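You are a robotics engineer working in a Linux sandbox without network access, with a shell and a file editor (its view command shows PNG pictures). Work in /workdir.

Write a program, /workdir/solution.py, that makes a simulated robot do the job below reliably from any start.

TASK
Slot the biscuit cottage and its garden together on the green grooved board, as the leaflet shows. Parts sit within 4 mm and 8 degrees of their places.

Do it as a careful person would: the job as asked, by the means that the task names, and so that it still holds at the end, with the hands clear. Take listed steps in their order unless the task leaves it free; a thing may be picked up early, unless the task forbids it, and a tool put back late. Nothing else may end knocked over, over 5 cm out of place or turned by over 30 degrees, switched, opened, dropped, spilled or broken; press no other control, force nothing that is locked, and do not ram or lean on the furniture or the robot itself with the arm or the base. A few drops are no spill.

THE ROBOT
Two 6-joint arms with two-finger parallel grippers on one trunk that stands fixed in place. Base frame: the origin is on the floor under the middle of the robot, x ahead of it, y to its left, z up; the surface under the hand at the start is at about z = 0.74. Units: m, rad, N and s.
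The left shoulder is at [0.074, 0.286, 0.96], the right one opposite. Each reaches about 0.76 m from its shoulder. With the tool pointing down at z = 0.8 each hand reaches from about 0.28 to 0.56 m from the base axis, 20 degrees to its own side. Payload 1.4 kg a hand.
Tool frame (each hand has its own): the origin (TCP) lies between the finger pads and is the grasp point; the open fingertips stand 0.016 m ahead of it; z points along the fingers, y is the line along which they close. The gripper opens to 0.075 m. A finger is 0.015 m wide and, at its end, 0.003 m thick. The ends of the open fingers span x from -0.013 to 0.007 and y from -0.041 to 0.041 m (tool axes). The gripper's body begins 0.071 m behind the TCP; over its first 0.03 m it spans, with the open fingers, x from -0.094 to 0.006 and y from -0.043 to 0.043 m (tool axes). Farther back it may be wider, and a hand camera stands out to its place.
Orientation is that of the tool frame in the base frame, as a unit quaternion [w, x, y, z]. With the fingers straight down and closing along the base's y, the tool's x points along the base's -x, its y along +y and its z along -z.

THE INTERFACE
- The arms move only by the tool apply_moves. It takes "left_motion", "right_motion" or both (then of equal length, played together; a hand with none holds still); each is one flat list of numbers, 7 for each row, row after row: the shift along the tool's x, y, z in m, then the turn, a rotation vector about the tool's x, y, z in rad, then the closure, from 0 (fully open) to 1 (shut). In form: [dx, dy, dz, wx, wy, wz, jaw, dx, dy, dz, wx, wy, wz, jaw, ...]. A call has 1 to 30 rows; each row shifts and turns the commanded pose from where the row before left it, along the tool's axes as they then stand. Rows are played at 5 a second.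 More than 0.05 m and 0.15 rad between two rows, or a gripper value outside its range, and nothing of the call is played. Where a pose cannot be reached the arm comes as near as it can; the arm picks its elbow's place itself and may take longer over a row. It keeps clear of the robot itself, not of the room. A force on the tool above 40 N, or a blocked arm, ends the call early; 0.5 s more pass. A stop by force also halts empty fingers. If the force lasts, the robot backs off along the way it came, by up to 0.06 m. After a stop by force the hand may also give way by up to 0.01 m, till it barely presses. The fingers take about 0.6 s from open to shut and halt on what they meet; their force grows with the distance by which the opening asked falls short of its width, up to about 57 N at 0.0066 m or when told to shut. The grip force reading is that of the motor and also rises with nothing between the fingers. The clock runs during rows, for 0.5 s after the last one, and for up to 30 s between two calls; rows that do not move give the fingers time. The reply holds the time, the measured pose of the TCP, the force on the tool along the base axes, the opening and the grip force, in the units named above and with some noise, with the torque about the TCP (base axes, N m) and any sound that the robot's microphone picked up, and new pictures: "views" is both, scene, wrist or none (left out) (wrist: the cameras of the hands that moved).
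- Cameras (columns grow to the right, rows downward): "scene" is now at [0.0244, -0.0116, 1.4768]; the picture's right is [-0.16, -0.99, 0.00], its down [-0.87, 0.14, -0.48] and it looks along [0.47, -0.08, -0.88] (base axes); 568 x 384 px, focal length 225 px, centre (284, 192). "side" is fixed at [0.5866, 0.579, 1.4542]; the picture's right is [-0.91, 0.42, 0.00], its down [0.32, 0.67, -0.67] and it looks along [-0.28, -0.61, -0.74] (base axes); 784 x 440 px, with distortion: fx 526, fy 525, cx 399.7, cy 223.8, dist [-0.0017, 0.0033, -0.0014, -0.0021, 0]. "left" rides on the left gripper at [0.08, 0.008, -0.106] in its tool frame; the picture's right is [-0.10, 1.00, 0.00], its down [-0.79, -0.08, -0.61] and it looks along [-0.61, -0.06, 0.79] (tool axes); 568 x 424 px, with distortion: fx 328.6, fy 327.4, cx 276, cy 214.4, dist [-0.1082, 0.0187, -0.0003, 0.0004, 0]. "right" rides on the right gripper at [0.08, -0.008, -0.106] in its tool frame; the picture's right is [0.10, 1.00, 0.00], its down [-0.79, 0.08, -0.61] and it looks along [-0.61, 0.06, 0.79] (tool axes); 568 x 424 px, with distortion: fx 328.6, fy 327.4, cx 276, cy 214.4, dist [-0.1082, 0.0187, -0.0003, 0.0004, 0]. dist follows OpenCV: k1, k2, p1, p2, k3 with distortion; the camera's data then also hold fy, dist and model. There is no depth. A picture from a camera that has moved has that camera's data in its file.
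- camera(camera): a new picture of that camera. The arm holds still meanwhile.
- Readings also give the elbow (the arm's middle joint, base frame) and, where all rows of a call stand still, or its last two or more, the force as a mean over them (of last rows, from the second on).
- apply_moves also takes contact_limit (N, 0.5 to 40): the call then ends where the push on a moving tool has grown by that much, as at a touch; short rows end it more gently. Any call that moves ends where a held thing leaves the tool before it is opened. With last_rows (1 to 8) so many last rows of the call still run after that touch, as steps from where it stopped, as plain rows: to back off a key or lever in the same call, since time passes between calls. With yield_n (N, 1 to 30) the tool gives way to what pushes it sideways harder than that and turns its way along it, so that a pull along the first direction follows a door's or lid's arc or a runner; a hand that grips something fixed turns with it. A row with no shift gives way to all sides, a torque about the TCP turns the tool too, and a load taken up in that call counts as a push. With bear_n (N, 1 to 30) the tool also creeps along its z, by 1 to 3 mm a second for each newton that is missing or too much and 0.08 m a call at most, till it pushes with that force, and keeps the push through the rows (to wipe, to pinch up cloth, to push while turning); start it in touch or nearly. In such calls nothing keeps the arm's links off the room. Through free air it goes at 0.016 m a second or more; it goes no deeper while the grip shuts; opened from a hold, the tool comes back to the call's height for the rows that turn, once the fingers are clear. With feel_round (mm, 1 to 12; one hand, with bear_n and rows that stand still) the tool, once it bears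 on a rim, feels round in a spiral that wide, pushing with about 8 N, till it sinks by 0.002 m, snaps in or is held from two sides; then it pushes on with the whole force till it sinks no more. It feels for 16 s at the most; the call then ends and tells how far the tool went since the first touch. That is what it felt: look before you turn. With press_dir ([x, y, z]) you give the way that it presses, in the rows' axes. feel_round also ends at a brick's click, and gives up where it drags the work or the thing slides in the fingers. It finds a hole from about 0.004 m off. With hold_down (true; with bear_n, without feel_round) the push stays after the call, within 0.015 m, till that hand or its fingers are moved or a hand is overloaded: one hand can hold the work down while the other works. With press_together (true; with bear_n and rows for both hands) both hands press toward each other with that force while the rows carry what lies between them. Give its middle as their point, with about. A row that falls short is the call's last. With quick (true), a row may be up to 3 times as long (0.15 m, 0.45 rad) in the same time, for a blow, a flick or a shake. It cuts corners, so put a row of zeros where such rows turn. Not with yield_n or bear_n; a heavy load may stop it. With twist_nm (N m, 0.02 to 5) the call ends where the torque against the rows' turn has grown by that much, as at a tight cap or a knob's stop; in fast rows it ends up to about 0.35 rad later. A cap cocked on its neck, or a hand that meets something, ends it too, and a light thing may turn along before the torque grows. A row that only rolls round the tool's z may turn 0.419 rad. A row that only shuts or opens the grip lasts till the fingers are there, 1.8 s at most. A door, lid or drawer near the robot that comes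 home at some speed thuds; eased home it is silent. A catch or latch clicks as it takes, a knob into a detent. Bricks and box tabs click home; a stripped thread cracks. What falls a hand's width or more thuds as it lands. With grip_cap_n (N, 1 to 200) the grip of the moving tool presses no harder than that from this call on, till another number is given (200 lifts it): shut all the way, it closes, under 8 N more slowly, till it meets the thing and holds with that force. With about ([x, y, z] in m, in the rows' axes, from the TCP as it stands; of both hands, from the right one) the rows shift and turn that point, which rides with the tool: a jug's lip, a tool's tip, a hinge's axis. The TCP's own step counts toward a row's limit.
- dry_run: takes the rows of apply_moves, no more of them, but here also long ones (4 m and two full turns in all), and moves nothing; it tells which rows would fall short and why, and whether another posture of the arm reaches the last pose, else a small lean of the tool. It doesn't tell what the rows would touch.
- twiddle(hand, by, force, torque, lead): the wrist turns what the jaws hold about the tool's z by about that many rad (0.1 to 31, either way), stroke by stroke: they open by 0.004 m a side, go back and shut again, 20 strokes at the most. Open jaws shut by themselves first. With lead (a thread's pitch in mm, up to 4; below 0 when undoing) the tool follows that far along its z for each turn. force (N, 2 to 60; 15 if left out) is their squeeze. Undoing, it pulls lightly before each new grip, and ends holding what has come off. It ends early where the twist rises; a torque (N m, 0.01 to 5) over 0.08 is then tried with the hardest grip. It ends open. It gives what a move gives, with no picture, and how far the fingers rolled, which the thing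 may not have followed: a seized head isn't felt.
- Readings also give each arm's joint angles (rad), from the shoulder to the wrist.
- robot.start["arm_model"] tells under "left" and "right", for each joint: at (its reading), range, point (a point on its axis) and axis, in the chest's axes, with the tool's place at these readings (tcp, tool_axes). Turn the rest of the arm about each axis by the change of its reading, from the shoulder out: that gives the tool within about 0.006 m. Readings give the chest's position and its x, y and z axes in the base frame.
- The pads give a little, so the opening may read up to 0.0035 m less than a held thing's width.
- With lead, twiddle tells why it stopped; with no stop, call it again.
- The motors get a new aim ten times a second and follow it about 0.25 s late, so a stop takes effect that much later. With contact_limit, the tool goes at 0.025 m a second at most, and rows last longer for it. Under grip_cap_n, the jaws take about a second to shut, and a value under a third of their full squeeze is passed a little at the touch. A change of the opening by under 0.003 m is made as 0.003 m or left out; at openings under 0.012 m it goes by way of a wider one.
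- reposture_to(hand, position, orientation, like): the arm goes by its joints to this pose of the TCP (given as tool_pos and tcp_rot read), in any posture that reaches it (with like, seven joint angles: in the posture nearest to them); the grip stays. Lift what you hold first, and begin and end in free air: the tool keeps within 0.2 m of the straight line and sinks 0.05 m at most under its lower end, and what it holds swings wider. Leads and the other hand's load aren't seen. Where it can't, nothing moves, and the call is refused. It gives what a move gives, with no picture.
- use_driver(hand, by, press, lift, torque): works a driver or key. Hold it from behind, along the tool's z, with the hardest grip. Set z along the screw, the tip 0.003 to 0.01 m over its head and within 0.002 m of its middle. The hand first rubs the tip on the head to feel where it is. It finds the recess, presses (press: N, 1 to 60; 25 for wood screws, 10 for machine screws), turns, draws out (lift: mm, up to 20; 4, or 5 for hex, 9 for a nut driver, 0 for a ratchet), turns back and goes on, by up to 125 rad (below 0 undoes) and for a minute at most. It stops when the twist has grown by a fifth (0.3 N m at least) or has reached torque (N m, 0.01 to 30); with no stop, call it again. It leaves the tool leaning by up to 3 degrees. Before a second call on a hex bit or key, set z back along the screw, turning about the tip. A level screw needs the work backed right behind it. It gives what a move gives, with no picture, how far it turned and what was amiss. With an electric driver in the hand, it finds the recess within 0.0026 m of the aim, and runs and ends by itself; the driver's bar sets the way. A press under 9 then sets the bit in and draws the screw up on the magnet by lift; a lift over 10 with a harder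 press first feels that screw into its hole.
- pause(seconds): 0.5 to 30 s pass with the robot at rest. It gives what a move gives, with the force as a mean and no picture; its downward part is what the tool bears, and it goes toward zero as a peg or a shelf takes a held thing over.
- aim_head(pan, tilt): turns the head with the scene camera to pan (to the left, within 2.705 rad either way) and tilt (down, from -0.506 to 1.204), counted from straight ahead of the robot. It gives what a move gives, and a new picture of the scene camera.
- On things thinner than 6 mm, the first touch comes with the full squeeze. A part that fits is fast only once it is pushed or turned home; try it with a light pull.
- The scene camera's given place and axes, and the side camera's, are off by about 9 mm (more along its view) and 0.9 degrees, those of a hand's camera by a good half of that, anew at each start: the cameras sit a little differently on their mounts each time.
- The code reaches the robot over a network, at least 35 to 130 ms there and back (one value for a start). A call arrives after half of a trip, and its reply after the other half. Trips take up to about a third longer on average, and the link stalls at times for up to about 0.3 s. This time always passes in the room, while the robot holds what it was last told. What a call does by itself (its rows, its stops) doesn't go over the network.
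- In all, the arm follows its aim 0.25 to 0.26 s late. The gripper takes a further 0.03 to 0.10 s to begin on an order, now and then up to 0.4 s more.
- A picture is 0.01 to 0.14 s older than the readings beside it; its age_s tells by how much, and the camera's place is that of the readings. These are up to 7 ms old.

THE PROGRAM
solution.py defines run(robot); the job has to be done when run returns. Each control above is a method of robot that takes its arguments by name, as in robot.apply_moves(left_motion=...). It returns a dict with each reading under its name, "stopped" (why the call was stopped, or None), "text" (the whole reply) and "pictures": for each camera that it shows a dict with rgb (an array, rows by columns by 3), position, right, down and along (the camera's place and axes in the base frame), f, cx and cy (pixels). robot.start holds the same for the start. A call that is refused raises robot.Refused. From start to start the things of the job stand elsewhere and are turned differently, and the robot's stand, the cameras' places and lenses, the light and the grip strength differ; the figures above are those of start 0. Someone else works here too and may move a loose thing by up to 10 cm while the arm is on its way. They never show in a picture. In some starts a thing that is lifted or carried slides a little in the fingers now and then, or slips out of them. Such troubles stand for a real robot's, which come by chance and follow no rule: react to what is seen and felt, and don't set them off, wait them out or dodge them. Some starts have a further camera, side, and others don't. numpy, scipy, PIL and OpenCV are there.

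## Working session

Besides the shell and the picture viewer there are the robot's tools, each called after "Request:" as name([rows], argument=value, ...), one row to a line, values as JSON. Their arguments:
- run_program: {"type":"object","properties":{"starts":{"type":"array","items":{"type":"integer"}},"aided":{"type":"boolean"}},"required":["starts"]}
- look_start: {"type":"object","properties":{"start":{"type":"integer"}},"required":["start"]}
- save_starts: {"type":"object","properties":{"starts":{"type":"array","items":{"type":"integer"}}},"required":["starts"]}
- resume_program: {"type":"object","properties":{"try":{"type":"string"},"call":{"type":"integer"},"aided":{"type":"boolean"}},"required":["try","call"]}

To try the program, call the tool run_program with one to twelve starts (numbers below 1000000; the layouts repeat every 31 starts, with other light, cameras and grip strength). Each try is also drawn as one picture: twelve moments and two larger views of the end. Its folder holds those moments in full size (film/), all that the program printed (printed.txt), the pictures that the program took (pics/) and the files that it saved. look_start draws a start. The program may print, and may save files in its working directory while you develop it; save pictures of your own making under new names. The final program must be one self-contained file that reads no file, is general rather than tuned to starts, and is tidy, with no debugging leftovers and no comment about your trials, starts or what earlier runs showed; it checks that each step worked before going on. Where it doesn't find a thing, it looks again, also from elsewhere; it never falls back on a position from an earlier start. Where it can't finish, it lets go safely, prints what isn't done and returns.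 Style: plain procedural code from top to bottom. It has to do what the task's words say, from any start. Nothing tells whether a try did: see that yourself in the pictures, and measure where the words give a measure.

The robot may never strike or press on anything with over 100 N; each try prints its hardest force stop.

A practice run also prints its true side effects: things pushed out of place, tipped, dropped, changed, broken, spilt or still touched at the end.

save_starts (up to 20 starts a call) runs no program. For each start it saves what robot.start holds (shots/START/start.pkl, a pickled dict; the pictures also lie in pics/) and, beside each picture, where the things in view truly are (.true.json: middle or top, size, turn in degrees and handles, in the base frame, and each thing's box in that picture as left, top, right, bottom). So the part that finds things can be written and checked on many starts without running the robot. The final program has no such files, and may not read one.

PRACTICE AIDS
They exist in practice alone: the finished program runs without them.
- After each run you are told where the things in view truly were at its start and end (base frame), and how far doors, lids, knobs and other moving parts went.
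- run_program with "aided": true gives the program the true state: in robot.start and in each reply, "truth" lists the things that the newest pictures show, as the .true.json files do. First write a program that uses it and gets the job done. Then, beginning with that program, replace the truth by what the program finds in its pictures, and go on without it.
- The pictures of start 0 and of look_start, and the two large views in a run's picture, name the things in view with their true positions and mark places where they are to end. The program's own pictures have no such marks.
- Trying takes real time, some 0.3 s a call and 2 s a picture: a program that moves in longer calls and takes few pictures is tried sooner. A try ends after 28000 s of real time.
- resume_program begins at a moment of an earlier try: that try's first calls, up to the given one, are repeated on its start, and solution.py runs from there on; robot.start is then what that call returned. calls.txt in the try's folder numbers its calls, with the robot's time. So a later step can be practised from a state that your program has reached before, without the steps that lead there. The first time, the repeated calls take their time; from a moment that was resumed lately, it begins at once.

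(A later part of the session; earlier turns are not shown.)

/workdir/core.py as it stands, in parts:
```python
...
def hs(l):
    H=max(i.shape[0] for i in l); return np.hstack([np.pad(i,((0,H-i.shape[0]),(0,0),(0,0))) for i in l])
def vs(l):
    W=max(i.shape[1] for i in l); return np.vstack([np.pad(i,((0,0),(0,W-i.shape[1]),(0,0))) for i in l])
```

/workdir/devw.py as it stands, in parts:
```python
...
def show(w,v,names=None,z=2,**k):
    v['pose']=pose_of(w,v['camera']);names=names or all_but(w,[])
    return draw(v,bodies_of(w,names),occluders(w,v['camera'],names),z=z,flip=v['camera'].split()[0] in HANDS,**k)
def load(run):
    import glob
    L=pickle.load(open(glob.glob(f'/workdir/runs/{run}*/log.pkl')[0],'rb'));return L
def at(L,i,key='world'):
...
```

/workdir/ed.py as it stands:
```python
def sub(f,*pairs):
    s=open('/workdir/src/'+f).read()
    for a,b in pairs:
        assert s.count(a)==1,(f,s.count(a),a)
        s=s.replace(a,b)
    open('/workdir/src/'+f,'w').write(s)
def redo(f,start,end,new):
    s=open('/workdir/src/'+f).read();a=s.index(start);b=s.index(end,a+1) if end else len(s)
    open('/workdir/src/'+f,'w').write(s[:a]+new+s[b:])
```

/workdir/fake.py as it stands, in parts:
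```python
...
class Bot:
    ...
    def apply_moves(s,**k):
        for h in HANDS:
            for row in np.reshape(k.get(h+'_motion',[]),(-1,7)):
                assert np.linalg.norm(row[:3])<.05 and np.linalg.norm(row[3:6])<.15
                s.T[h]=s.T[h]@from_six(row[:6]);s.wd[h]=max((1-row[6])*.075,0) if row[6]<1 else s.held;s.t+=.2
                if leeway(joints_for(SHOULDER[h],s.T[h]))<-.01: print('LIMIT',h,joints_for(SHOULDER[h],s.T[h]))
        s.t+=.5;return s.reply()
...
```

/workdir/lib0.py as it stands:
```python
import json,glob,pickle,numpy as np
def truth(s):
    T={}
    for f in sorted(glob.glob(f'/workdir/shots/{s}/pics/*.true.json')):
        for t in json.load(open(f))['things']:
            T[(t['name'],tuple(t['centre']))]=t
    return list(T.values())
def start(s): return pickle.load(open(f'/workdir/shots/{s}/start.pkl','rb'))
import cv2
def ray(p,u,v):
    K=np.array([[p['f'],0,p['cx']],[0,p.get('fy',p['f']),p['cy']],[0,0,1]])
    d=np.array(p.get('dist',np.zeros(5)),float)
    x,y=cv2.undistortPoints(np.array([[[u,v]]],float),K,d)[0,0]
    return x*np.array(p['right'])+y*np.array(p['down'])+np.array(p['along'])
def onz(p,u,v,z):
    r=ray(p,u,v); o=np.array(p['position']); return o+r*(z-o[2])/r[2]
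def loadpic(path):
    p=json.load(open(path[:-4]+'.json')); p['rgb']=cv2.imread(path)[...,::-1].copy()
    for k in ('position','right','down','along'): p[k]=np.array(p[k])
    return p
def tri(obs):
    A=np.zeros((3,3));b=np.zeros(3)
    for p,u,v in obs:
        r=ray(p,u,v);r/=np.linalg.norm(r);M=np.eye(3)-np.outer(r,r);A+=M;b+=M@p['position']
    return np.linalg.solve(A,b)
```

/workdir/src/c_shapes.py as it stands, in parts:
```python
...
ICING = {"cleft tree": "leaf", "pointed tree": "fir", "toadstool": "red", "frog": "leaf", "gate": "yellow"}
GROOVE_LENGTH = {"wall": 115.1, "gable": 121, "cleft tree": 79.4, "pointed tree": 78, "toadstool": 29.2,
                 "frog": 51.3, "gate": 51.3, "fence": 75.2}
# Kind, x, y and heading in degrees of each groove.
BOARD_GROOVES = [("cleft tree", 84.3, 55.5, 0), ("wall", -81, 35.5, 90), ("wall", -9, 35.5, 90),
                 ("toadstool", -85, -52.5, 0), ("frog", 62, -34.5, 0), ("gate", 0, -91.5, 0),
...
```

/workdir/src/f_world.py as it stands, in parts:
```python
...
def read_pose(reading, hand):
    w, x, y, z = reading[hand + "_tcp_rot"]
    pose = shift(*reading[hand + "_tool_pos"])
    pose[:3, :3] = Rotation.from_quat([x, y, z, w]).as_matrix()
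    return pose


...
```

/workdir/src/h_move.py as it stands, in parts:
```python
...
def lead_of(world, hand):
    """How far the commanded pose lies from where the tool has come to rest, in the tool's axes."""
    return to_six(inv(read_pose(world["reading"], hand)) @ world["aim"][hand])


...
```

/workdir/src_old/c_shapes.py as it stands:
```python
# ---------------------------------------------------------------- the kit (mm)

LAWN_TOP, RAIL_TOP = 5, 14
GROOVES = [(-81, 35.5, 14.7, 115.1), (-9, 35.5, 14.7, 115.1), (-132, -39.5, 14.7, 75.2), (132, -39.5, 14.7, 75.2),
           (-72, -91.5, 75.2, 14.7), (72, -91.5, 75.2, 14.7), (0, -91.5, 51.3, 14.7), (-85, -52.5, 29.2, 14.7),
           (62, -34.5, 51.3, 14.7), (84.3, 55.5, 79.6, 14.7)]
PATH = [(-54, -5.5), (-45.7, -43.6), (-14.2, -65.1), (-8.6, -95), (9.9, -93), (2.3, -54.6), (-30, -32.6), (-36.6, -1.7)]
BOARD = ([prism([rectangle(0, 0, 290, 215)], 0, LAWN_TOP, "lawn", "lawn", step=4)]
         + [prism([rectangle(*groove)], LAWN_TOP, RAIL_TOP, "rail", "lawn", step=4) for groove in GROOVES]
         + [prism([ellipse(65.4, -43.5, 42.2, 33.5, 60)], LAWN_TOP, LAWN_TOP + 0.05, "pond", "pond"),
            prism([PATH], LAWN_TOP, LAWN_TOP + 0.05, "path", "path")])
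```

View /workdir/v/a.png

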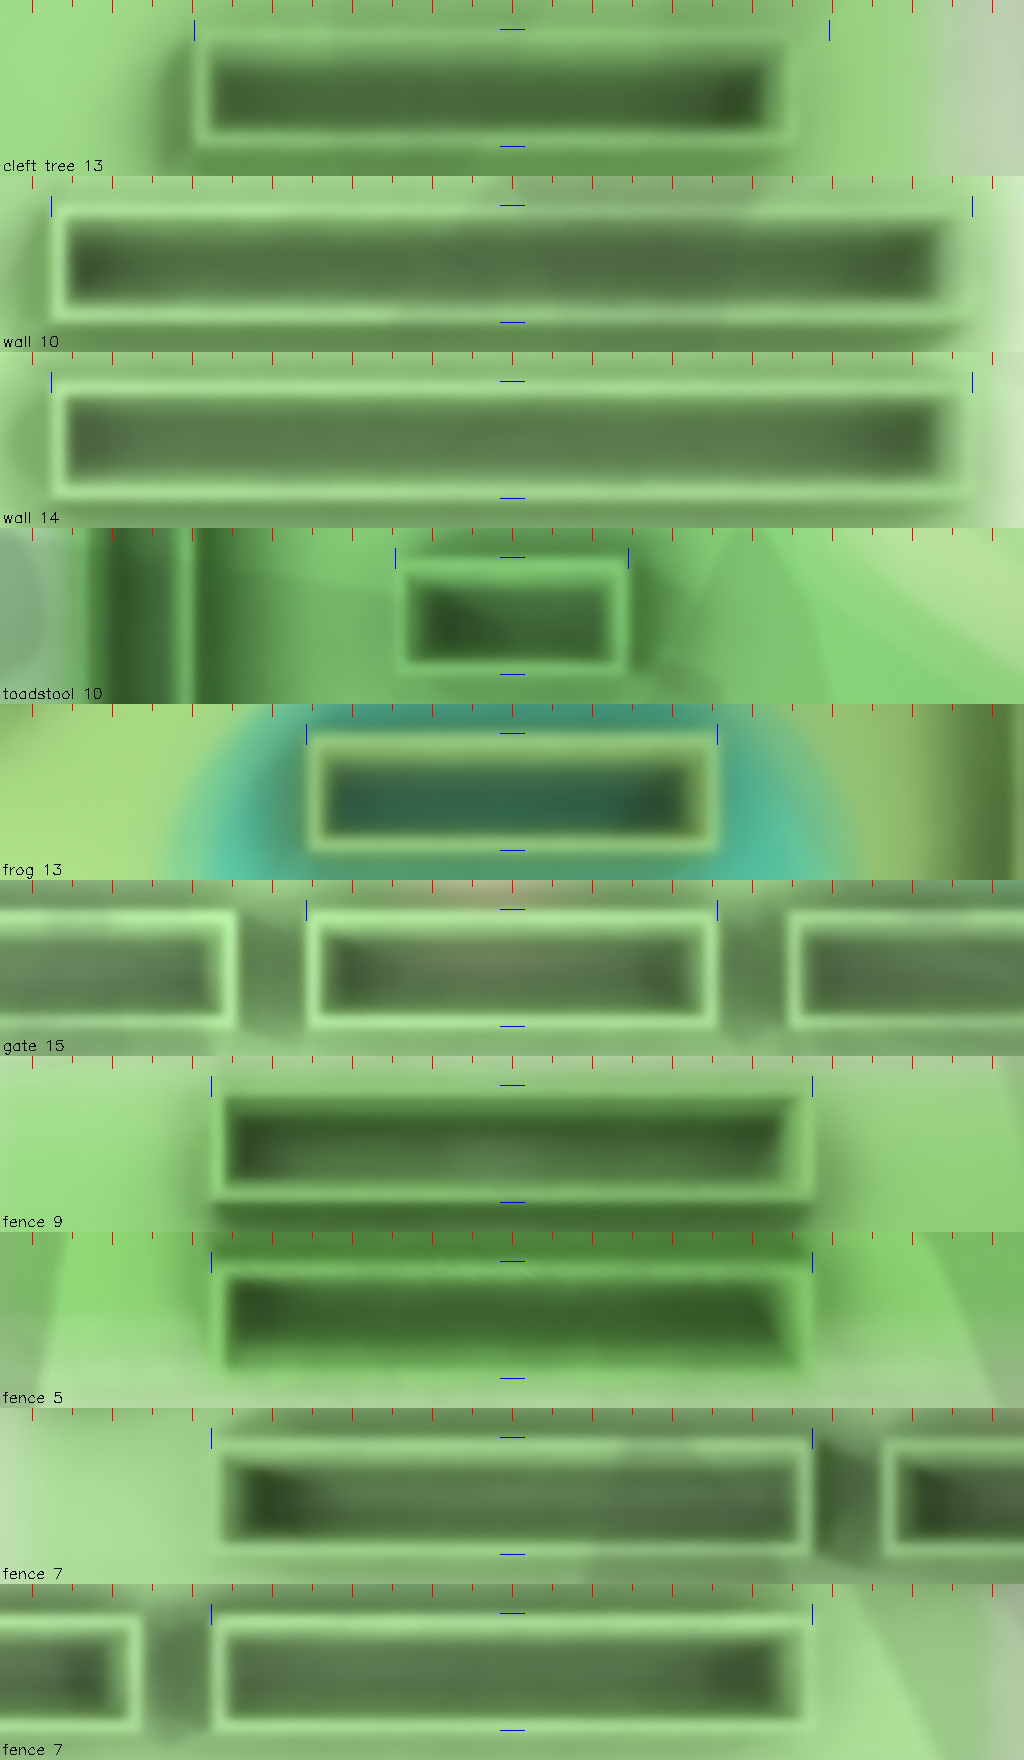

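```bash
cd /workdir && python - <<'E'
from ed import *
sub('c_shapes.py',('"gable": 121, "cleft tree": 79.4, "pointed tree": 78','"gable": 119.2, "cleft tree": 75.2, "pointed tree": 75.2'),('("cleft tree", 84.3, 55.5, 0)','("cleft tree", 82, 55.5, 0)')) if 'GROOVE_LENGTH = ' in open('src/c_shapes.py').read() else print('elsewhere')
E
grep -n "GROOVE_LENGTH = " -A4 src/*.py | head -8
cat > t.py <<'E'
from devw import *
L=load('011_start7')
ims=[]
for i in (17,18,19,20):
    w,v=at(L,i,'after')
    T={t['name']:t for t in L[i]['truth']}
    print(i,T.get('cleft tree biscuit'),T.get('grooved board'))
    ims.append(show(w,v,['cleft tree 8'],z=2,crop=(160,20,440,330)))
cv2.imwrite('v/a.png',vs([hs(ims[:2]),hs(ims[2:])]))
E
OMP_NUM_THREADS=1 python t.py
```

```text
src/c_shapes.py:22:GROOVE_LENGTH = {"wall": 115.1, "gable": 119.2, "cleft tree": 75.2, "pointed tree": 75.2, "toadstool": 29.2,
src/c_shapes.py-23-                 "frog": 51.3, "gate": 51.3, "fence": 75.2}
src/c_shapes.py-24-
src/c_shapes.py-25-# Kind, x, y and heading in degrees of each groove.
src/c_shapes.py-26-BOARD_GROOVES = [("cleft tree", 82, 55.5, 0), ("wall", -81, 35.5, 90), ("wall", -9, 35.5, 90),
17 {'name': 'cleft tree biscuit', 'centre': [0.583, -0.357, 0.784], 'size': [0.072, 0.008, 0.072], 'yaw': -82.0, 'tilt': 0, 'foot_top_z': [0.748, 0.82]} {'name': 'grooved board', 'centre': [0.467, -0.034, 0.747], 'size': [0.29, 0.215, 0.014], 'yaw': -86.0, 'tilt': 0, 'foot_top_z': [0.74, 0.754]}
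18 {'name': 'cleft tree biscuit', 'centre': [0.529, -0.114, 0.804], 'size': [0.072, 0.008, 0.072], 'yaw': -85.0, 'tilt': 4, 'foot_top_z': [0.767, 0.84]} {'name': 'grooved board', 'centre': [0.467, -0.034, 0.747], 'size': [0.29, 0.215, 0.014], 'yaw': -86.0, 'tilt': 0, 'foot_top_z': [0.74, 0.754]}
19 {'name': 'cleft tree biscuit', 'centre': [0.517, -0.117, 0.806], 'size': [0.072, 0.008, 0.072], 'yaw': -84.0, 'tilt': 10, 'foot_top_z': [0.769, 0.842]} {'name': 'grooved board', 'centre': [0.466, -0.034, 0.747], 'size': [0.29, 0.215, 0.014], 'yaw': -86.0, 'tilt': 0, 'foot_top_z': [0.74, 0.754]}
20 {'name': 'cleft tree biscuit', 'centre': [0.524, -0.113, 0.781], 'size': [0.072, 0.008, 0.072], 'yaw': -87.0, 'tilt': 0, 'foot_top_z': [0.745, 0.817]} {'name': 'grooved board', 'centre': [0.464, -0.034, 0.747], 'size': [0.29, 0.215, 0.014], 'yaw': -87.0, 'tilt': 0, 'foot_top_z': [0.74, 0.754]}
```

View /workdir/v/a.png

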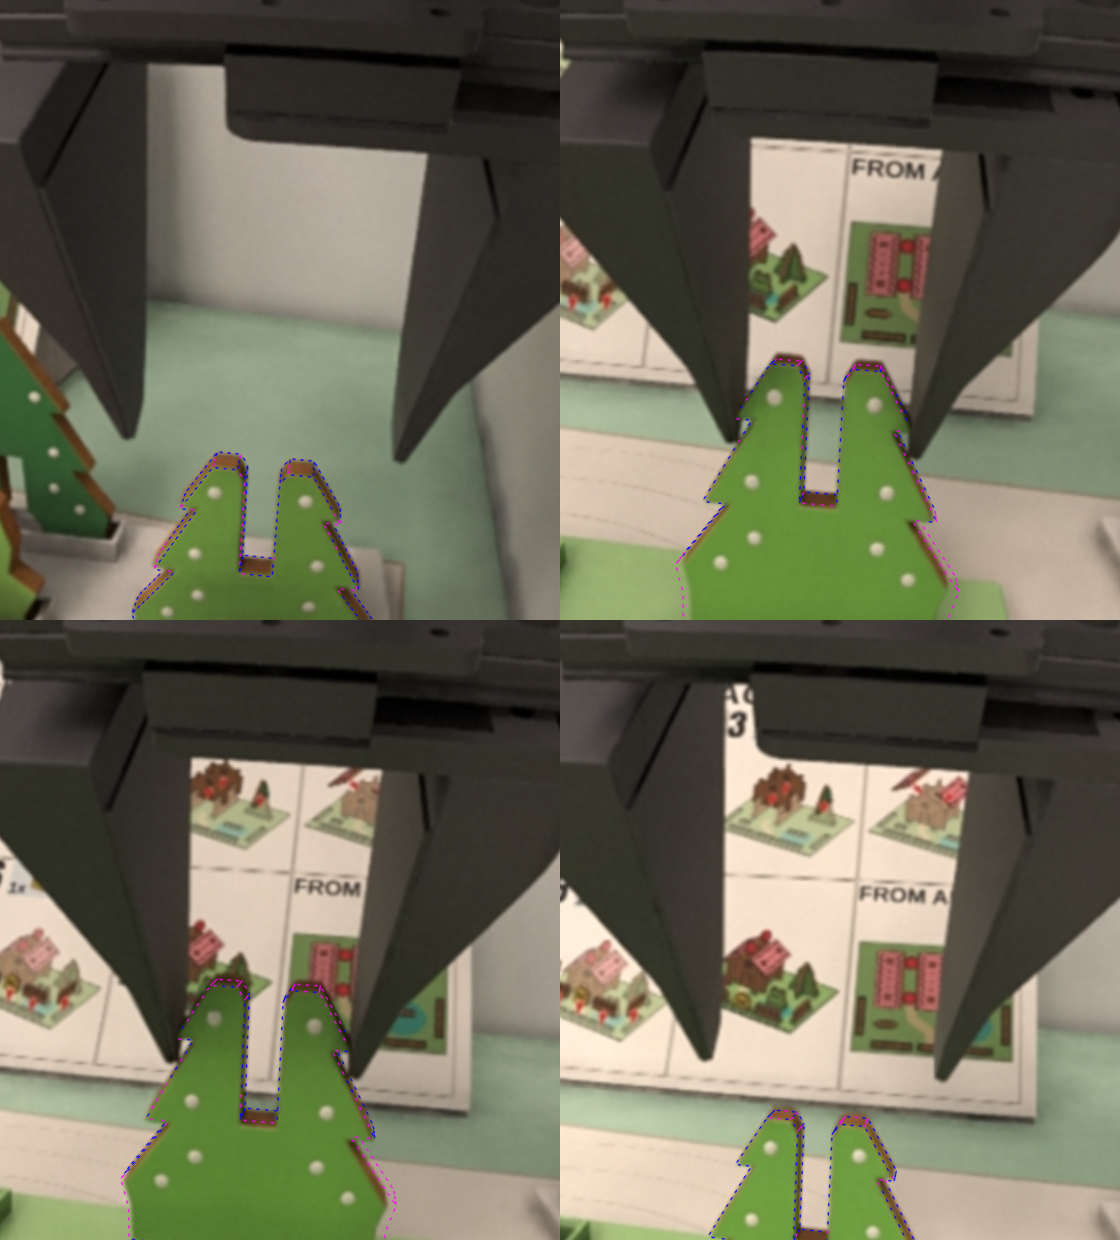

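```bash
cd /workdir && head -c 1500 runs/011_start2/calls.txt; echo; sed -n 60,66p runs/011_start2/calls.txt | cut -c1-400; cat runs/011_start7/printed.txt | tail -20; cat > t.py <<'E'
from devw import *
for run in ('011_start2','011_start7'):
    L=load(run)
    for e in L[1:]:
        w=e['world'];h=e['camera']
        if h in HANDS:
            T=read_pose(w['reading'],h);l=T[:3,:3]@lead_of(w,h)[:3]*1e3
            print(h,np.round(l,1),w['reading'][h+'_force'])
E
OMP_NUM_THREADS=1 python t.py | head -44
```

```text
1 3.6 s apply_moves
2 6.3 s apply_moves
3 7.4 s aim_head
4 7.5 s camera
5 22.6 s apply_moves
6 22.7 s camera
7 26.9 s apply_moves
8 27.0 s camera
9 30.4 s apply_moves
10 30.4 s camera
11 34.5 s apply_moves
12 34.6 s camera
13 38.5 s apply_moves
14 38.6 s camera
15 45.5 s apply_moves
16 47.3 s apply_moves
17 55.0 s apply_moves
18 57.5 s apply_moves
19 57.6 s camera
20 61.9 s apply_moves
21 62.0 s camera
22 68.0 s apply_moves
23 68.0 s camera
24 73.3 s apply_moves
25 73.4 s camera
26 77.2 s apply_moves
27 77.2 s camera
28 81.2 s apply_moves
29 88.5 s apply_moves
30 89.7 s apply_moves
31 89.8 s camera
32 93.8 s apply_moves
33 93.9 s camera
34 102.4 s apply_moves
35 109.0 s apply_moves
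36 111.6 s apply_moves
37 111.7 s camera
38 117.5 s apply_moves
39 117.6 s camera
40 123.8 s apply_moves
41 123.8 s camera
42 128.4 s apply_moves
43 128.4 s camera
44 134.0 s apply_moves
45 134.0 s camera
46 135.7 s apply_moves
47 136.7 s apply_moves
48 138.7 s apply_moves
49 139.7 s apply_moves
50 141.1 s apply_moves
51 142.1 s apply_moves
52 143.7 s apply_moves
53 145.3 s apply_moves
54 146.4 s apply_moves
55 153.4 s apply_moves
56 156.6 s apply_moves
57 157.3 s camera
58 159.5 s apply_moves
59 160.6 s apply_moves
60 161.6 s apply_moves
61 162.6 s apply_moves
62 163.6 s apply_moves
63 165.0 s apply_moves
64 166.0 s apply_moves
65 167.4 s apply_moves
66 168.6 s apply_moves
67 168.6 s camera
68 170.6 s apply_moves
69 171.6 s apply_moves
70 172.8 s apply_moves
71 174.0 s apply_moves
72 175.2 s apply
60 161.6 s apply_moves
61 162.6 s apply_moves
62 163.6 s apply_moves
63 165.0 s apply_moves
64 166.0 s apply_moves
65 167.4 s apply_moves
66 168.6 s apply_moves
left [ 0.7 -1.1 -1.6] [-2.5, 2.7, -0.8]
left [0.7 0.5 0.3] [1.2, -0.6, -0.1]
left [-0.5  0.9 -1.5] [2.1, -1.0, 0.7]
left [-0.4  0.3 -0.6] [-0.1, 1.5, -2.9]
left [ 0.4 -0.9  3. ] [1.6, -1.1, -1.2]
right [-0.2  0.9 -1.9] [-1.9, -3.6, -1.0]
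right [-0.4 -0.2  1.3] [-0.1, 0.4, 0.0]
right [ 0.3  0.1 -1. ] [1.2, 0.9, 0.3]
right [0.  0.1 2. ] [1.7, 0.7, -1.2]
right [-0.2  0.1 -1.7] [-1.9, -2.1, -0.2]
left [-1.6  0.7 -1.8] [0.8, 2.9, -3.3]
right [ 2.2 -0.9 -0.7] [-0.8, 1.4, 0.3]
left [-0.2 -1.2 -1. ] [-0.3, 0.0, 1.7]
left [ 2.1  0.3 -3. ] [-1.9, 1.3, 0.5]
right [-1.1  0.  -2.6] [0.0, -0.1, 0.6]
right [-1.   0.7 -3.1] [1.2, -0.2, 1.1]
right [ 0.4 -2.4 -1.9] [-1.8, 0.5, 1.0]
right [-0.4  0.8 -4.5] [-0.3, -0.9, 0.6]
right [2.1 0.7 6.1] [-0.5, 0.4, -1.1]
right [1.1 1.4 5.1] [1.2, 1.2, -0.8]
right [1.5 0.7 2.5] [-9.9, -4.8, -0.8]
left [ 0.2 -1.  -3.3] [-3.4, 2.0, 0.1]
left [1.2 1.  1.9] [1.8, -1.2, 1.1]
left [ 0.2 -0.4 -2.2] [-2.1, 1.5, -0.2]
left [ 0.3  1.7 -1.7] [-0.7, 1.4, 0.2]
left [2.6 1.4 2.2] [-0.7, 2.1, -0.5]
right [-0.3  0.2 -1.1] [1.0, 0.0, 1.4]
right [-0.9  1.  -1.4] [-7.8, -10.8, 0.5]
right [1.1 1.3 4.1] [2.3, 0.6, 0.0]
right [0.6 0.2 3.2] [1.5, 0.7, -1.6]
right [-0.3  0.6 -0.4] [-2.4, -0.3, 1.2]
left [ 2.6 -1.  -0.4] [0.2, -0.7, 0.1]
right [ 0.1  0.6 -0.5] [0.3, -0.8, 0.8]
left [-1.7  1.   2.1] [2.6, 0.4, 0.3]
left [ 1.7  2.  -2.3] [-0.7, 0.7, 1.1]
left [ 0.9 -2.2  1. ] [2.3, -1.0, -0.2]
right [-1.   0.6  0.3] [-0.5, -0.9, 0.5]
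right [-1.3  1.4 -2.7] [0.7, 0.8, 0.2]
right [ 0.9 -0.8 -1.7] [-0.6, 0.5, 0.7]
right [3.  1.  6.9] [0.9, -0.4, 0.1]
right [2.1 0.9 6.5] [0.5, -0.1, -1.0]
right [-0.2 -0.5 -0.1] [-1.9, -0.6, 1.0]
right [ 1.8  0.6 -3. ] [-3.3, 0.1, 0.6]
right [ 1.5  1.1 -0.1] [-1.6, -0.3, -0.3]
```

```bash
cd /workdir && cp solution.py sol_dev.py && cat > solution.py <<'E'
def run(robot):
    print(robot.start['text'][:900])
E
sed -n '44,48p;70,72p;80,86p' runs/011_start7/calls.txt
```

```text
44 116.2 s apply_moves
45 117.8 s apply_moves
46 119.5 s apply_moves
47 120.7 s apply_moves
48 125.8 s apply_moves
70 152.9 s apply_moves
71 154.5 s apply_moves
72 154.5 s camera
80 171.3 s apply_moves
81 172.3 s apply_moves
82 173.3 s apply_moves
83 175.2 s apply_moves
84 176.2 s apply_moves
85 178.7 s apply_moves
86 180.4 s apply_moves
```

Request:
resume_program(try="011_start7", call=72)

```text
start 7: the program ran to its end; ended at 155 s after 0 calls; force stops 0; side effects: cot bush1 broken; picture: runs/012_start7/film.png
truly, at the start (base frame, m): grooved board middle [0.467, -0.034, 0.747], turned -86.0 degrees; wall biscuit middle [0.538, 0.221, 0.778], turned -84.0 degrees; wall biscuit middle [0.496, 0.217, 0.778], turned -84.0 degrees; gable biscuit middle [0.622, 0.23, 0.807], turned -84.0 degrees; gable biscuit middle [0.58, 0.225, 0.807], turned -84.0 degrees; cleft tree biscuit middle [0.583, -0.357, 0.784], turned -82.0 degrees; pointed tree biscuit middle [0.616, -0.26, 0.793], turned -82.0 degrees; frog biscuit middle [0.571, -0.266, 0.775], turned -82.0 degrees; toadstool biscuit middle [0.539, -0.363, 0.772], turned -82.0 degrees; fence biscuit middle [0.494, -0.369, 0.767], turned -82.0 degrees; fence biscuit middle [0.482, -0.278, 0.767], turned -82.0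 degrees; fence biscuit middle [0.45, -0.375, 0.767], turned -82.0 degrees; fence biscuit middle [0.438, -0.284, 0.767], turned -82.0 degrees; gate biscuit middle [0.527, -0.272, 0.771], turned -82.0 degrees; roof biscuit middle [0.414, 0.269, 0.744], turned -81.0 degrees; roof biscuit middle [0.322, 0.199, 0.744], turned -81.0 degrees
truly, at the end (base frame, m): grooved board middle [0.464, -0.034, 0.747], turned -87.0 degrees; wall biscuit middle [0.538, 0.221, 0.778], turned -84.0 degrees; wall biscuit middle [0.496, 0.217, 0.778], turned -84.0 degrees; gable biscuit middle [0.622, 0.23, 0.807], turned -84.0 degrees; gable biscuit middle [0.58, 0.225, 0.807], turned -84.0 degrees; cleft tree biscuit middle [0.524, -0.113, 0.781], turned -87.0 degrees; pointed tree biscuit middle [0.615, -0.261, 0.793], turned -83.0 degrees; frog biscuit middle [0.571, -0.266, 0.775], turned -83.0 degrees; toadstool biscuit middle [0.538, -0.363, 0.772], turned -83.0 degrees; fence biscuit middle [0.494, -0.369, 0.767], turned -83.0 degrees; fence biscuit middle [0.482, -0.278, 0.767], turned -83.0 degrees; fence biscuit middle [0.449, -0.375, 0.767], turned -83.0 degrees; fence biscuit middle [0.437, -0.284, 0.767], turned -83.0 degrees; gate biscuit middle [0.526, -0.272, 0.771], turned -83.0 degrees; roof biscuit middle [0.414, 0.269, 0.744], turned -81.0 degrees; roof biscuit middle [0.322, 0.199, 0.744], turned -81.0 degrees
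taken
```

Request:
resume_program(try="011_start7", call=82)

```text
start 7: the program ran to its end; ended at 173 s after 0 calls; force stops 0; side effects: cot bush1 broken; cot bush1 is still touched; picture: runs/013_start7/film.png
truly, at the start (base frame, m): grooved board middle [0.467, -0.034, 0.747], turned -86.0 degrees; wall biscuit middle [0.538, 0.221, 0.778], turned -84.0 degrees; wall biscuit middle [0.496, 0.217, 0.778], turned -84.0 degrees; gable biscuit middle [0.622, 0.23, 0.807], turned -84.0 degrees; gable biscuit middle [0.58, 0.225, 0.807], turned -84.0 degrees; cleft tree biscuit middle [0.583, -0.357, 0.784], turned -82.0 degrees; pointed tree biscuit middle [0.616, -0.26, 0.793], turned -82.0 degrees; frog biscuit middle [0.571, -0.266, 0.775], turned -82.0 degrees; toadstool biscuit middle [0.539, -0.363, 0.772], turned -82.0 degrees; fence biscuit middle [0.494, -0.369, 0.767], turned -82.0 degrees; fence biscuit middle [0.482, -0.278, 0.767], turned -82.0 degrees; fence biscuit middle [0.45, -0.375, 0.767], turned -82.0 degrees; fence biscuit middle [0.438, -0.284, 0.767], turned -82.0 degrees; gate biscuit middle [0.527, -0.272, 0.771], turned -82.0 degrees; roof biscuit middle [0.414, 0.269, 0.744], turned -81.0 degrees; roof biscuit middle [0.322, 0.199, 0.744], turned -81.0 degrees
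truly, at the end (base frame, m): grooved board middle [0.464, -0.034, 0.747], turned -87.0 degrees; wall biscuit middle [0.538, 0.221, 0.778], turned -84.0 degrees; wall biscuit middle [0.496, 0.217, 0.778], turned -84.0 degrees; gable biscuit middle [0.622, 0.23, 0.807], turned -84.0 degrees; gable biscuit middle [0.58, 0.225, 0.807], turned -84.0 degrees; cleft tree biscuit middle [0.525, -0.11, 0.78], turned -87.0 degrees; pointed tree biscuit middle [0.615, -0.261, 0.793], turned -83.0 degrees; frog biscuit middle [0.571, -0.266, 0.775], turned -83.0 degrees; toadstool biscuit middle [0.538, -0.363, 0.772], turned -83.0 degrees; fence biscuit middle [0.494, -0.369, 0.767], turned -83.0 degrees; fence biscuit middle [0.482, -0.278, 0.767], turned -83.0 degrees; fence biscuit middle [0.449, -0.375, 0.767], turned -83.0 degrees; fence biscuit middle [0.437, -0.284, 0.767], turned -83.0 degrees; gate biscuit middle [0.526, -0.272, 0.771], turned -83.0 degrees; roof biscuit middle [0.414, 0.269, 0.744], turned -81.0 degrees; roof biscuit middle [0.322, 0.199, 0.744], turned -81.0 degrees
t: 173.3
left_tool_pos: [0.3154, 0.0884, 0.8344]
left_tcp_rot: [-0.228, -0.288, 0.92, -0.139]
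left_force: [1.5, 0.8, 0.3]
left_wrist_torque: [0.03, 0.01, -0.03]
left_grip_width: 0.0751
left_gripper_force: 0.0
left_joint angles: [0.353, 0.634, 0.0, 1.792, 0.929, 1.068, 0.904]
left_elbow: [0.225, 0.2391, 1.1729]
right_tool_pos: [0.5433, -0.0958, 0.821]
right_tcp_rot: [-0.316, 0.677, 0.634, 0.202]
right_force: [0.5, -0.6, 8.0]
right_wrist_torque: [-0.11, 0.11, 0.01]
right_grip_width: 0.0257
right_gripper_force: 0.6
right_joint angles: [0.117, 1.196, 0.0, 0.906, 1.105, 0.805, 1.726]
right_elbow: [0.324, -0.2692, 1.057]
right joints allow a turn about the tool's z of: [0.175, -0.698]
chest position: [-0.0, -0.0001, 0.96]
chest axes: [[1.0, 0.0, 0.0002], [0.0, 1.0, 0.0], [-0.0002, 0.0, 1.0]]
head pan, tilt: [-0.002, 1.049]
```

Request:
resume_program(try="011_start7", call=45)

```text
start 7: the program ran to its end; ended at 118 s after 0 calls; force stops 0; side effects: cot bush1 broken; cot bush1 is still touched; picture: runs/014_start7/film.png
truly, at the start (base frame, m): grooved board middle [0.467, -0.034, 0.747], turned -86.0 degrees; wall biscuit middle [0.538, 0.221, 0.778], turned -84.0 degrees; wall biscuit middle [0.496, 0.217, 0.778], turned -84.0 degrees; gable biscuit middle [0.622, 0.23, 0.807], turned -84.0 degrees; gable biscuit middle [0.58, 0.225, 0.807], turned -84.0 degrees; cleft tree biscuit middle [0.583, -0.357, 0.784], turned -82.0 degrees; pointed tree biscuit middle [0.616, -0.26, 0.793], turned -82.0 degrees; frog biscuit middle [0.571, -0.266, 0.775], turned -82.0 degrees; toadstool biscuit middle [0.539, -0.363, 0.772], turned -82.0 degrees; fence biscuit middle [0.494, -0.369, 0.767], turned -82.0 degrees; fence biscuit middle [0.482, -0.278, 0.767], turned -82.0 degrees; fence biscuit middle [0.45, -0.375, 0.767], turned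 -82.0 degrees; fence biscuit middle [0.438, -0.284, 0.767], turned -82.0 degrees; gate biscuit middle [0.527, -0.272, 0.771], turned -82.0 degrees; roof biscuit middle [0.414, 0.269, 0.744], turned -81.0 degrees; roof biscuit middle [0.322, 0.199, 0.744], turned -81.0 degrees
truly, at the end (base frame, m): grooved board middle [0.467, -0.034, 0.747], turned -86.0 degrees; wall biscuit middle [0.538, 0.221, 0.778], turned -84.0 degrees; wall biscuit middle [0.496, 0.217, 0.778], turned -84.0 degrees; gable biscuit middle [0.622, 0.23, 0.807], turned -84.0 degrees; gable biscuit middle [0.58, 0.225, 0.807], turned -84.0 degrees; cleft tree biscuit middle [0.586, -0.359, 0.784], turned -82.0 degrees; pointed tree biscuit middle [0.616, -0.26, 0.793], turned -82.0 degrees; frog biscuit middle [0.571, -0.266, 0.775], turned -82.0 degrees; toadstool biscuit middle [0.539, -0.363, 0.772], turned -82.0 degrees; fence biscuit middle [0.494, -0.369, 0.767], turned -82.0 degrees; fence biscuit middle [0.482, -0.278, 0.767], turned -82.0 degrees; fence biscuit middle [0.45, -0.375, 0.767], turned -82.0 degrees; fence biscuit middle [0.438, -0.284, 0.767], turned -82.0 degrees; gate biscuit middle [0.527, -0.272, 0.771], turned -82.0 degrees; roof biscuit middle [0.414, 0.269, 0.744], turned -81.0 degrees; roof biscuit middle [0.322, 0.199, 0.744], turned -81.0 degrees
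t: 117.8
left_tool_pos: [0.3156, 0.0887, 0.8338]
left_tcp_rot: [-0.229, -0.288, 0.919, -0.139]
left_force: [2.3, 0.7, 0.1]
left_mean force: [1.79, -0.18, -0.61]
left_wrist_torque: [0.02, 0.0, -0.01]
left_grip_width: 0.0751
left_gripper_force: 0.1
left_joint angles: [0.351, 0.637, 0.0, 1.791, 0.93, 1.07, 0.904]
left_elbow: [0.2261, 0.2391, 1.172]
right_tool_pos: [0.5867, -0.3548, 0.8077]
right_tcp_rot: [0.214, -0.062, 0.975, 0.013]
right_force: [-8.0, 0.8, 2.8]
right_mean force: [-3.17, 0.14, 0.44]
right_wrist_torque: [-0.07, -0.14, 0.0]
right_grip_width: 0.0409
right_gripper_force: 23.6
right_joint angles: [-0.117, 0.916, 0.0, 1.199, 0.606, 1.471, -0.223]
right_elbow: [0.2879, -0.327, 1.1211]
right joints allow a turn about the tool's z of: [2.269, -1.745]
chest position: [0.0001, -0.0001, 0.96]
chest axes: [[1.0, 0.0, 0.0], [0.0, 1.0, 0.0], [0.0, 0.0, 1.0]]
head pan, tilt: [-0.002, 1.04
```

```bash
cd /workdir && cat > solution.py <<'E'
def run(robot):
    r=robot.apply_moves(right_motion=[0,0,0,0,0,0,1]*2,grip_cap_n=12)
    print(r['right_grip_width'],r['right_gripper_force'],[l for l in r['text'].split('\n') if 'sound' in l])
    r=robot.apply_moves(right_motion=[0.0023,0,-0.0044,0,0,0,1]*6)
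    print(r['right_grip_width'],r['right_gripper_force'],[l for l in r['text'].split('\n') if 'sound' in l])
E
```

```text
(no output)
```

Request:
resume_program(try="011_start7", call=44)

```text
start 7: the program ran to its end; ended at 120 s after 2 calls; force stops 0; side effects: cot bush1 is still touched; picture: runs/015_start7/film.png
truly, at the start (base frame, m): grooved board middle [0.467, -0.034, 0.747], turned -86.0 degrees; wall biscuit middle [0.538, 0.221, 0.778], turned -84.0 degrees; wall biscuit middle [0.496, 0.217, 0.778], turned -84.0 degrees; gable biscuit middle [0.622, 0.23, 0.807], turned -84.0 degrees; gable biscuit middle [0.58, 0.225, 0.807], turned -84.0 degrees; cleft tree biscuit middle [0.583, -0.357, 0.784], turned -82.0 degrees; pointed tree biscuit middle [0.616, -0.26, 0.793], turned -82.0 degrees; frog biscuit middle [0.571, -0.266, 0.775], turned -82.0 degrees; toadstool biscuit middle [0.539, -0.363, 0.772], turned -82.0 degrees; fence biscuit middle [0.494, -0.369, 0.767], turned -82.0 degrees; fence biscuit middle [0.482, -0.278, 0.767], turned -82.0 degrees; fence biscuit middle [0.45, -0.375, 0.767], turned -82.0 degrees; fence biscuit middle [0.438, -0.284, 0.767], turned -82.0 degrees; gate biscuit middle [0.527, -0.272, 0.771], turned -82.0 degrees; roof biscuit middle [0.414, 0.269, 0.744], turned -81.0 degrees; roof biscuit middle [0.322, 0.199, 0.744], turned -81.0 degrees
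truly, at the end (base frame, m): grooved board middle [0.467, -0.034, 0.747], turned -86.0 degrees; wall biscuit middle [0.538, 0.221, 0.778], turned -84.0 degrees; wall biscuit middle [0.496, 0.217, 0.778], turned -84.0 degrees; gable biscuit middle [0.622, 0.23, 0.807], turned -84.0 degrees; gable biscuit middle [0.58, 0.225, 0.807], turned -84.0 degrees; cleft tree biscuit middle [0.565, -0.355, 0.791], turned -83.0 degrees; pointed tree biscuit middle [0.615, -0.26, 0.793], turned -83.0 degrees; frog biscuit middle [0.571, -0.266, 0.775], turned -83.0 degrees; toadstool biscuit middle [0.538, -0.363, 0.772], turned -83.0 degrees; fence biscuit middle [0.493, -0.369, 0.767], turned -83.0 degrees; fence biscuit middle [0.481, -0.278, 0.767], turned -83.0 degrees; fence biscuit middle [0.449, -0.375, 0.767], turned -83.0 degrees; fence biscuit middle [0.437, -0.284, 0.767], turned -83.0 degrees; gate biscuit middle [0.526, -0.272, 0.771], turned -83.0 degrees; roof biscuit middle [0.414, 0.269, 0.744], turned -81.0 degrees; roof biscuit middle [0.322, 0.199, 0.744], turned -81.0 degrees
0.0427 10.1 []
0.0425 9.5 []
```

```bash
cd /workdir && sed -i 's/grip_cap_n=12/grip_cap_n=18/; s/\[0.0023,0,-0.0044/[-0.0023,0,-0.0044/' solution.py
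```

```text
(no output)
```

Request:
resume_program(try="011_start7", call=44)

```text
start 7: the program ran to its end; ended at 120 s after 2 calls; force stops 0; side effects: cot bush1 is still touched; picture: runs/016_start7/film.png
truly, at the start (base frame, m): grooved board middle [0.467, -0.034, 0.747], turned -86.0 degrees; wall biscuit middle [0.538, 0.221, 0.778], turned -84.0 degrees; wall biscuit middle [0.496, 0.217, 0.778], turned -84.0 degrees; gable biscuit middle [0.622, 0.23, 0.807], turned -84.0 degrees; gable biscuit middle [0.58, 0.225, 0.807], turned -84.0 degrees; cleft tree biscuit middle [0.583, -0.357, 0.784], turned -82.0 degrees; pointed tree biscuit middle [0.616, -0.26, 0.793], turned -82.0 degrees; frog biscuit middle [0.571, -0.266, 0.775], turned -82.0 degrees; toadstool biscuit middle [0.539, -0.363, 0.772], turned -82.0 degrees; fence biscuit middle [0.494, -0.369, 0.767], turned -82.0 degrees; fence biscuit middle [0.482, -0.278, 0.767], turned -82.0 degrees; fence biscuit middle [0.45, -0.375, 0.767], turned -82.0 degrees; fence biscuit middle [0.438, -0.284, 0.767], turned -82.0 degrees; gate biscuit middle [0.527, -0.272, 0.771], turned -82.0 degrees; roof biscuit middle [0.414, 0.269, 0.744], turned -81.0 degrees; roof biscuit middle [0.322, 0.199, 0.744], turned -81.0 degrees
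truly, at the end (base frame, m): grooved board middle [0.467, -0.034, 0.747], turned -86.0 degrees; wall biscuit middle [0.538, 0.221, 0.778], turned -84.0 degrees; wall biscuit middle [0.496, 0.217, 0.778], turned -84.0 degrees; gable biscuit middle [0.622, 0.23, 0.807], turned -84.0 degrees; gable biscuit middle [0.58, 0.225, 0.807], turned -84.0 degrees; cleft tree biscuit middle [0.582, -0.357, 0.801], turned -82.0 degrees; pointed tree biscuit middle [0.616, -0.26, 0.793], turned -82.0 degrees; frog biscuit middle [0.571, -0.266, 0.775], turned -82.0 degrees; toadstool biscuit middle [0.539, -0.363, 0.772], turned -82.0 degrees; fence biscuit middle [0.494, -0.369, 0.767], turned -82.0 degrees; fence biscuit middle [0.482, -0.278, 0.767], turned -82.0 degrees; fence biscuit middle [0.449, -0.375, 0.767], turned -82.0 degrees; fence biscuit middle [0.437, -0.284, 0.767], turned -82.0 degrees; gate biscuit middle [0.526, -0.272, 0.771], turned -82.0 degrees; roof biscuit middle [0.414, 0.269, 0.744], turned -81.0 degrees; roof biscuit middle [0.322, 0.199, 0.744], turned -81.0 degrees
0.0425 14.9 []
0.0425 14.9 []
```

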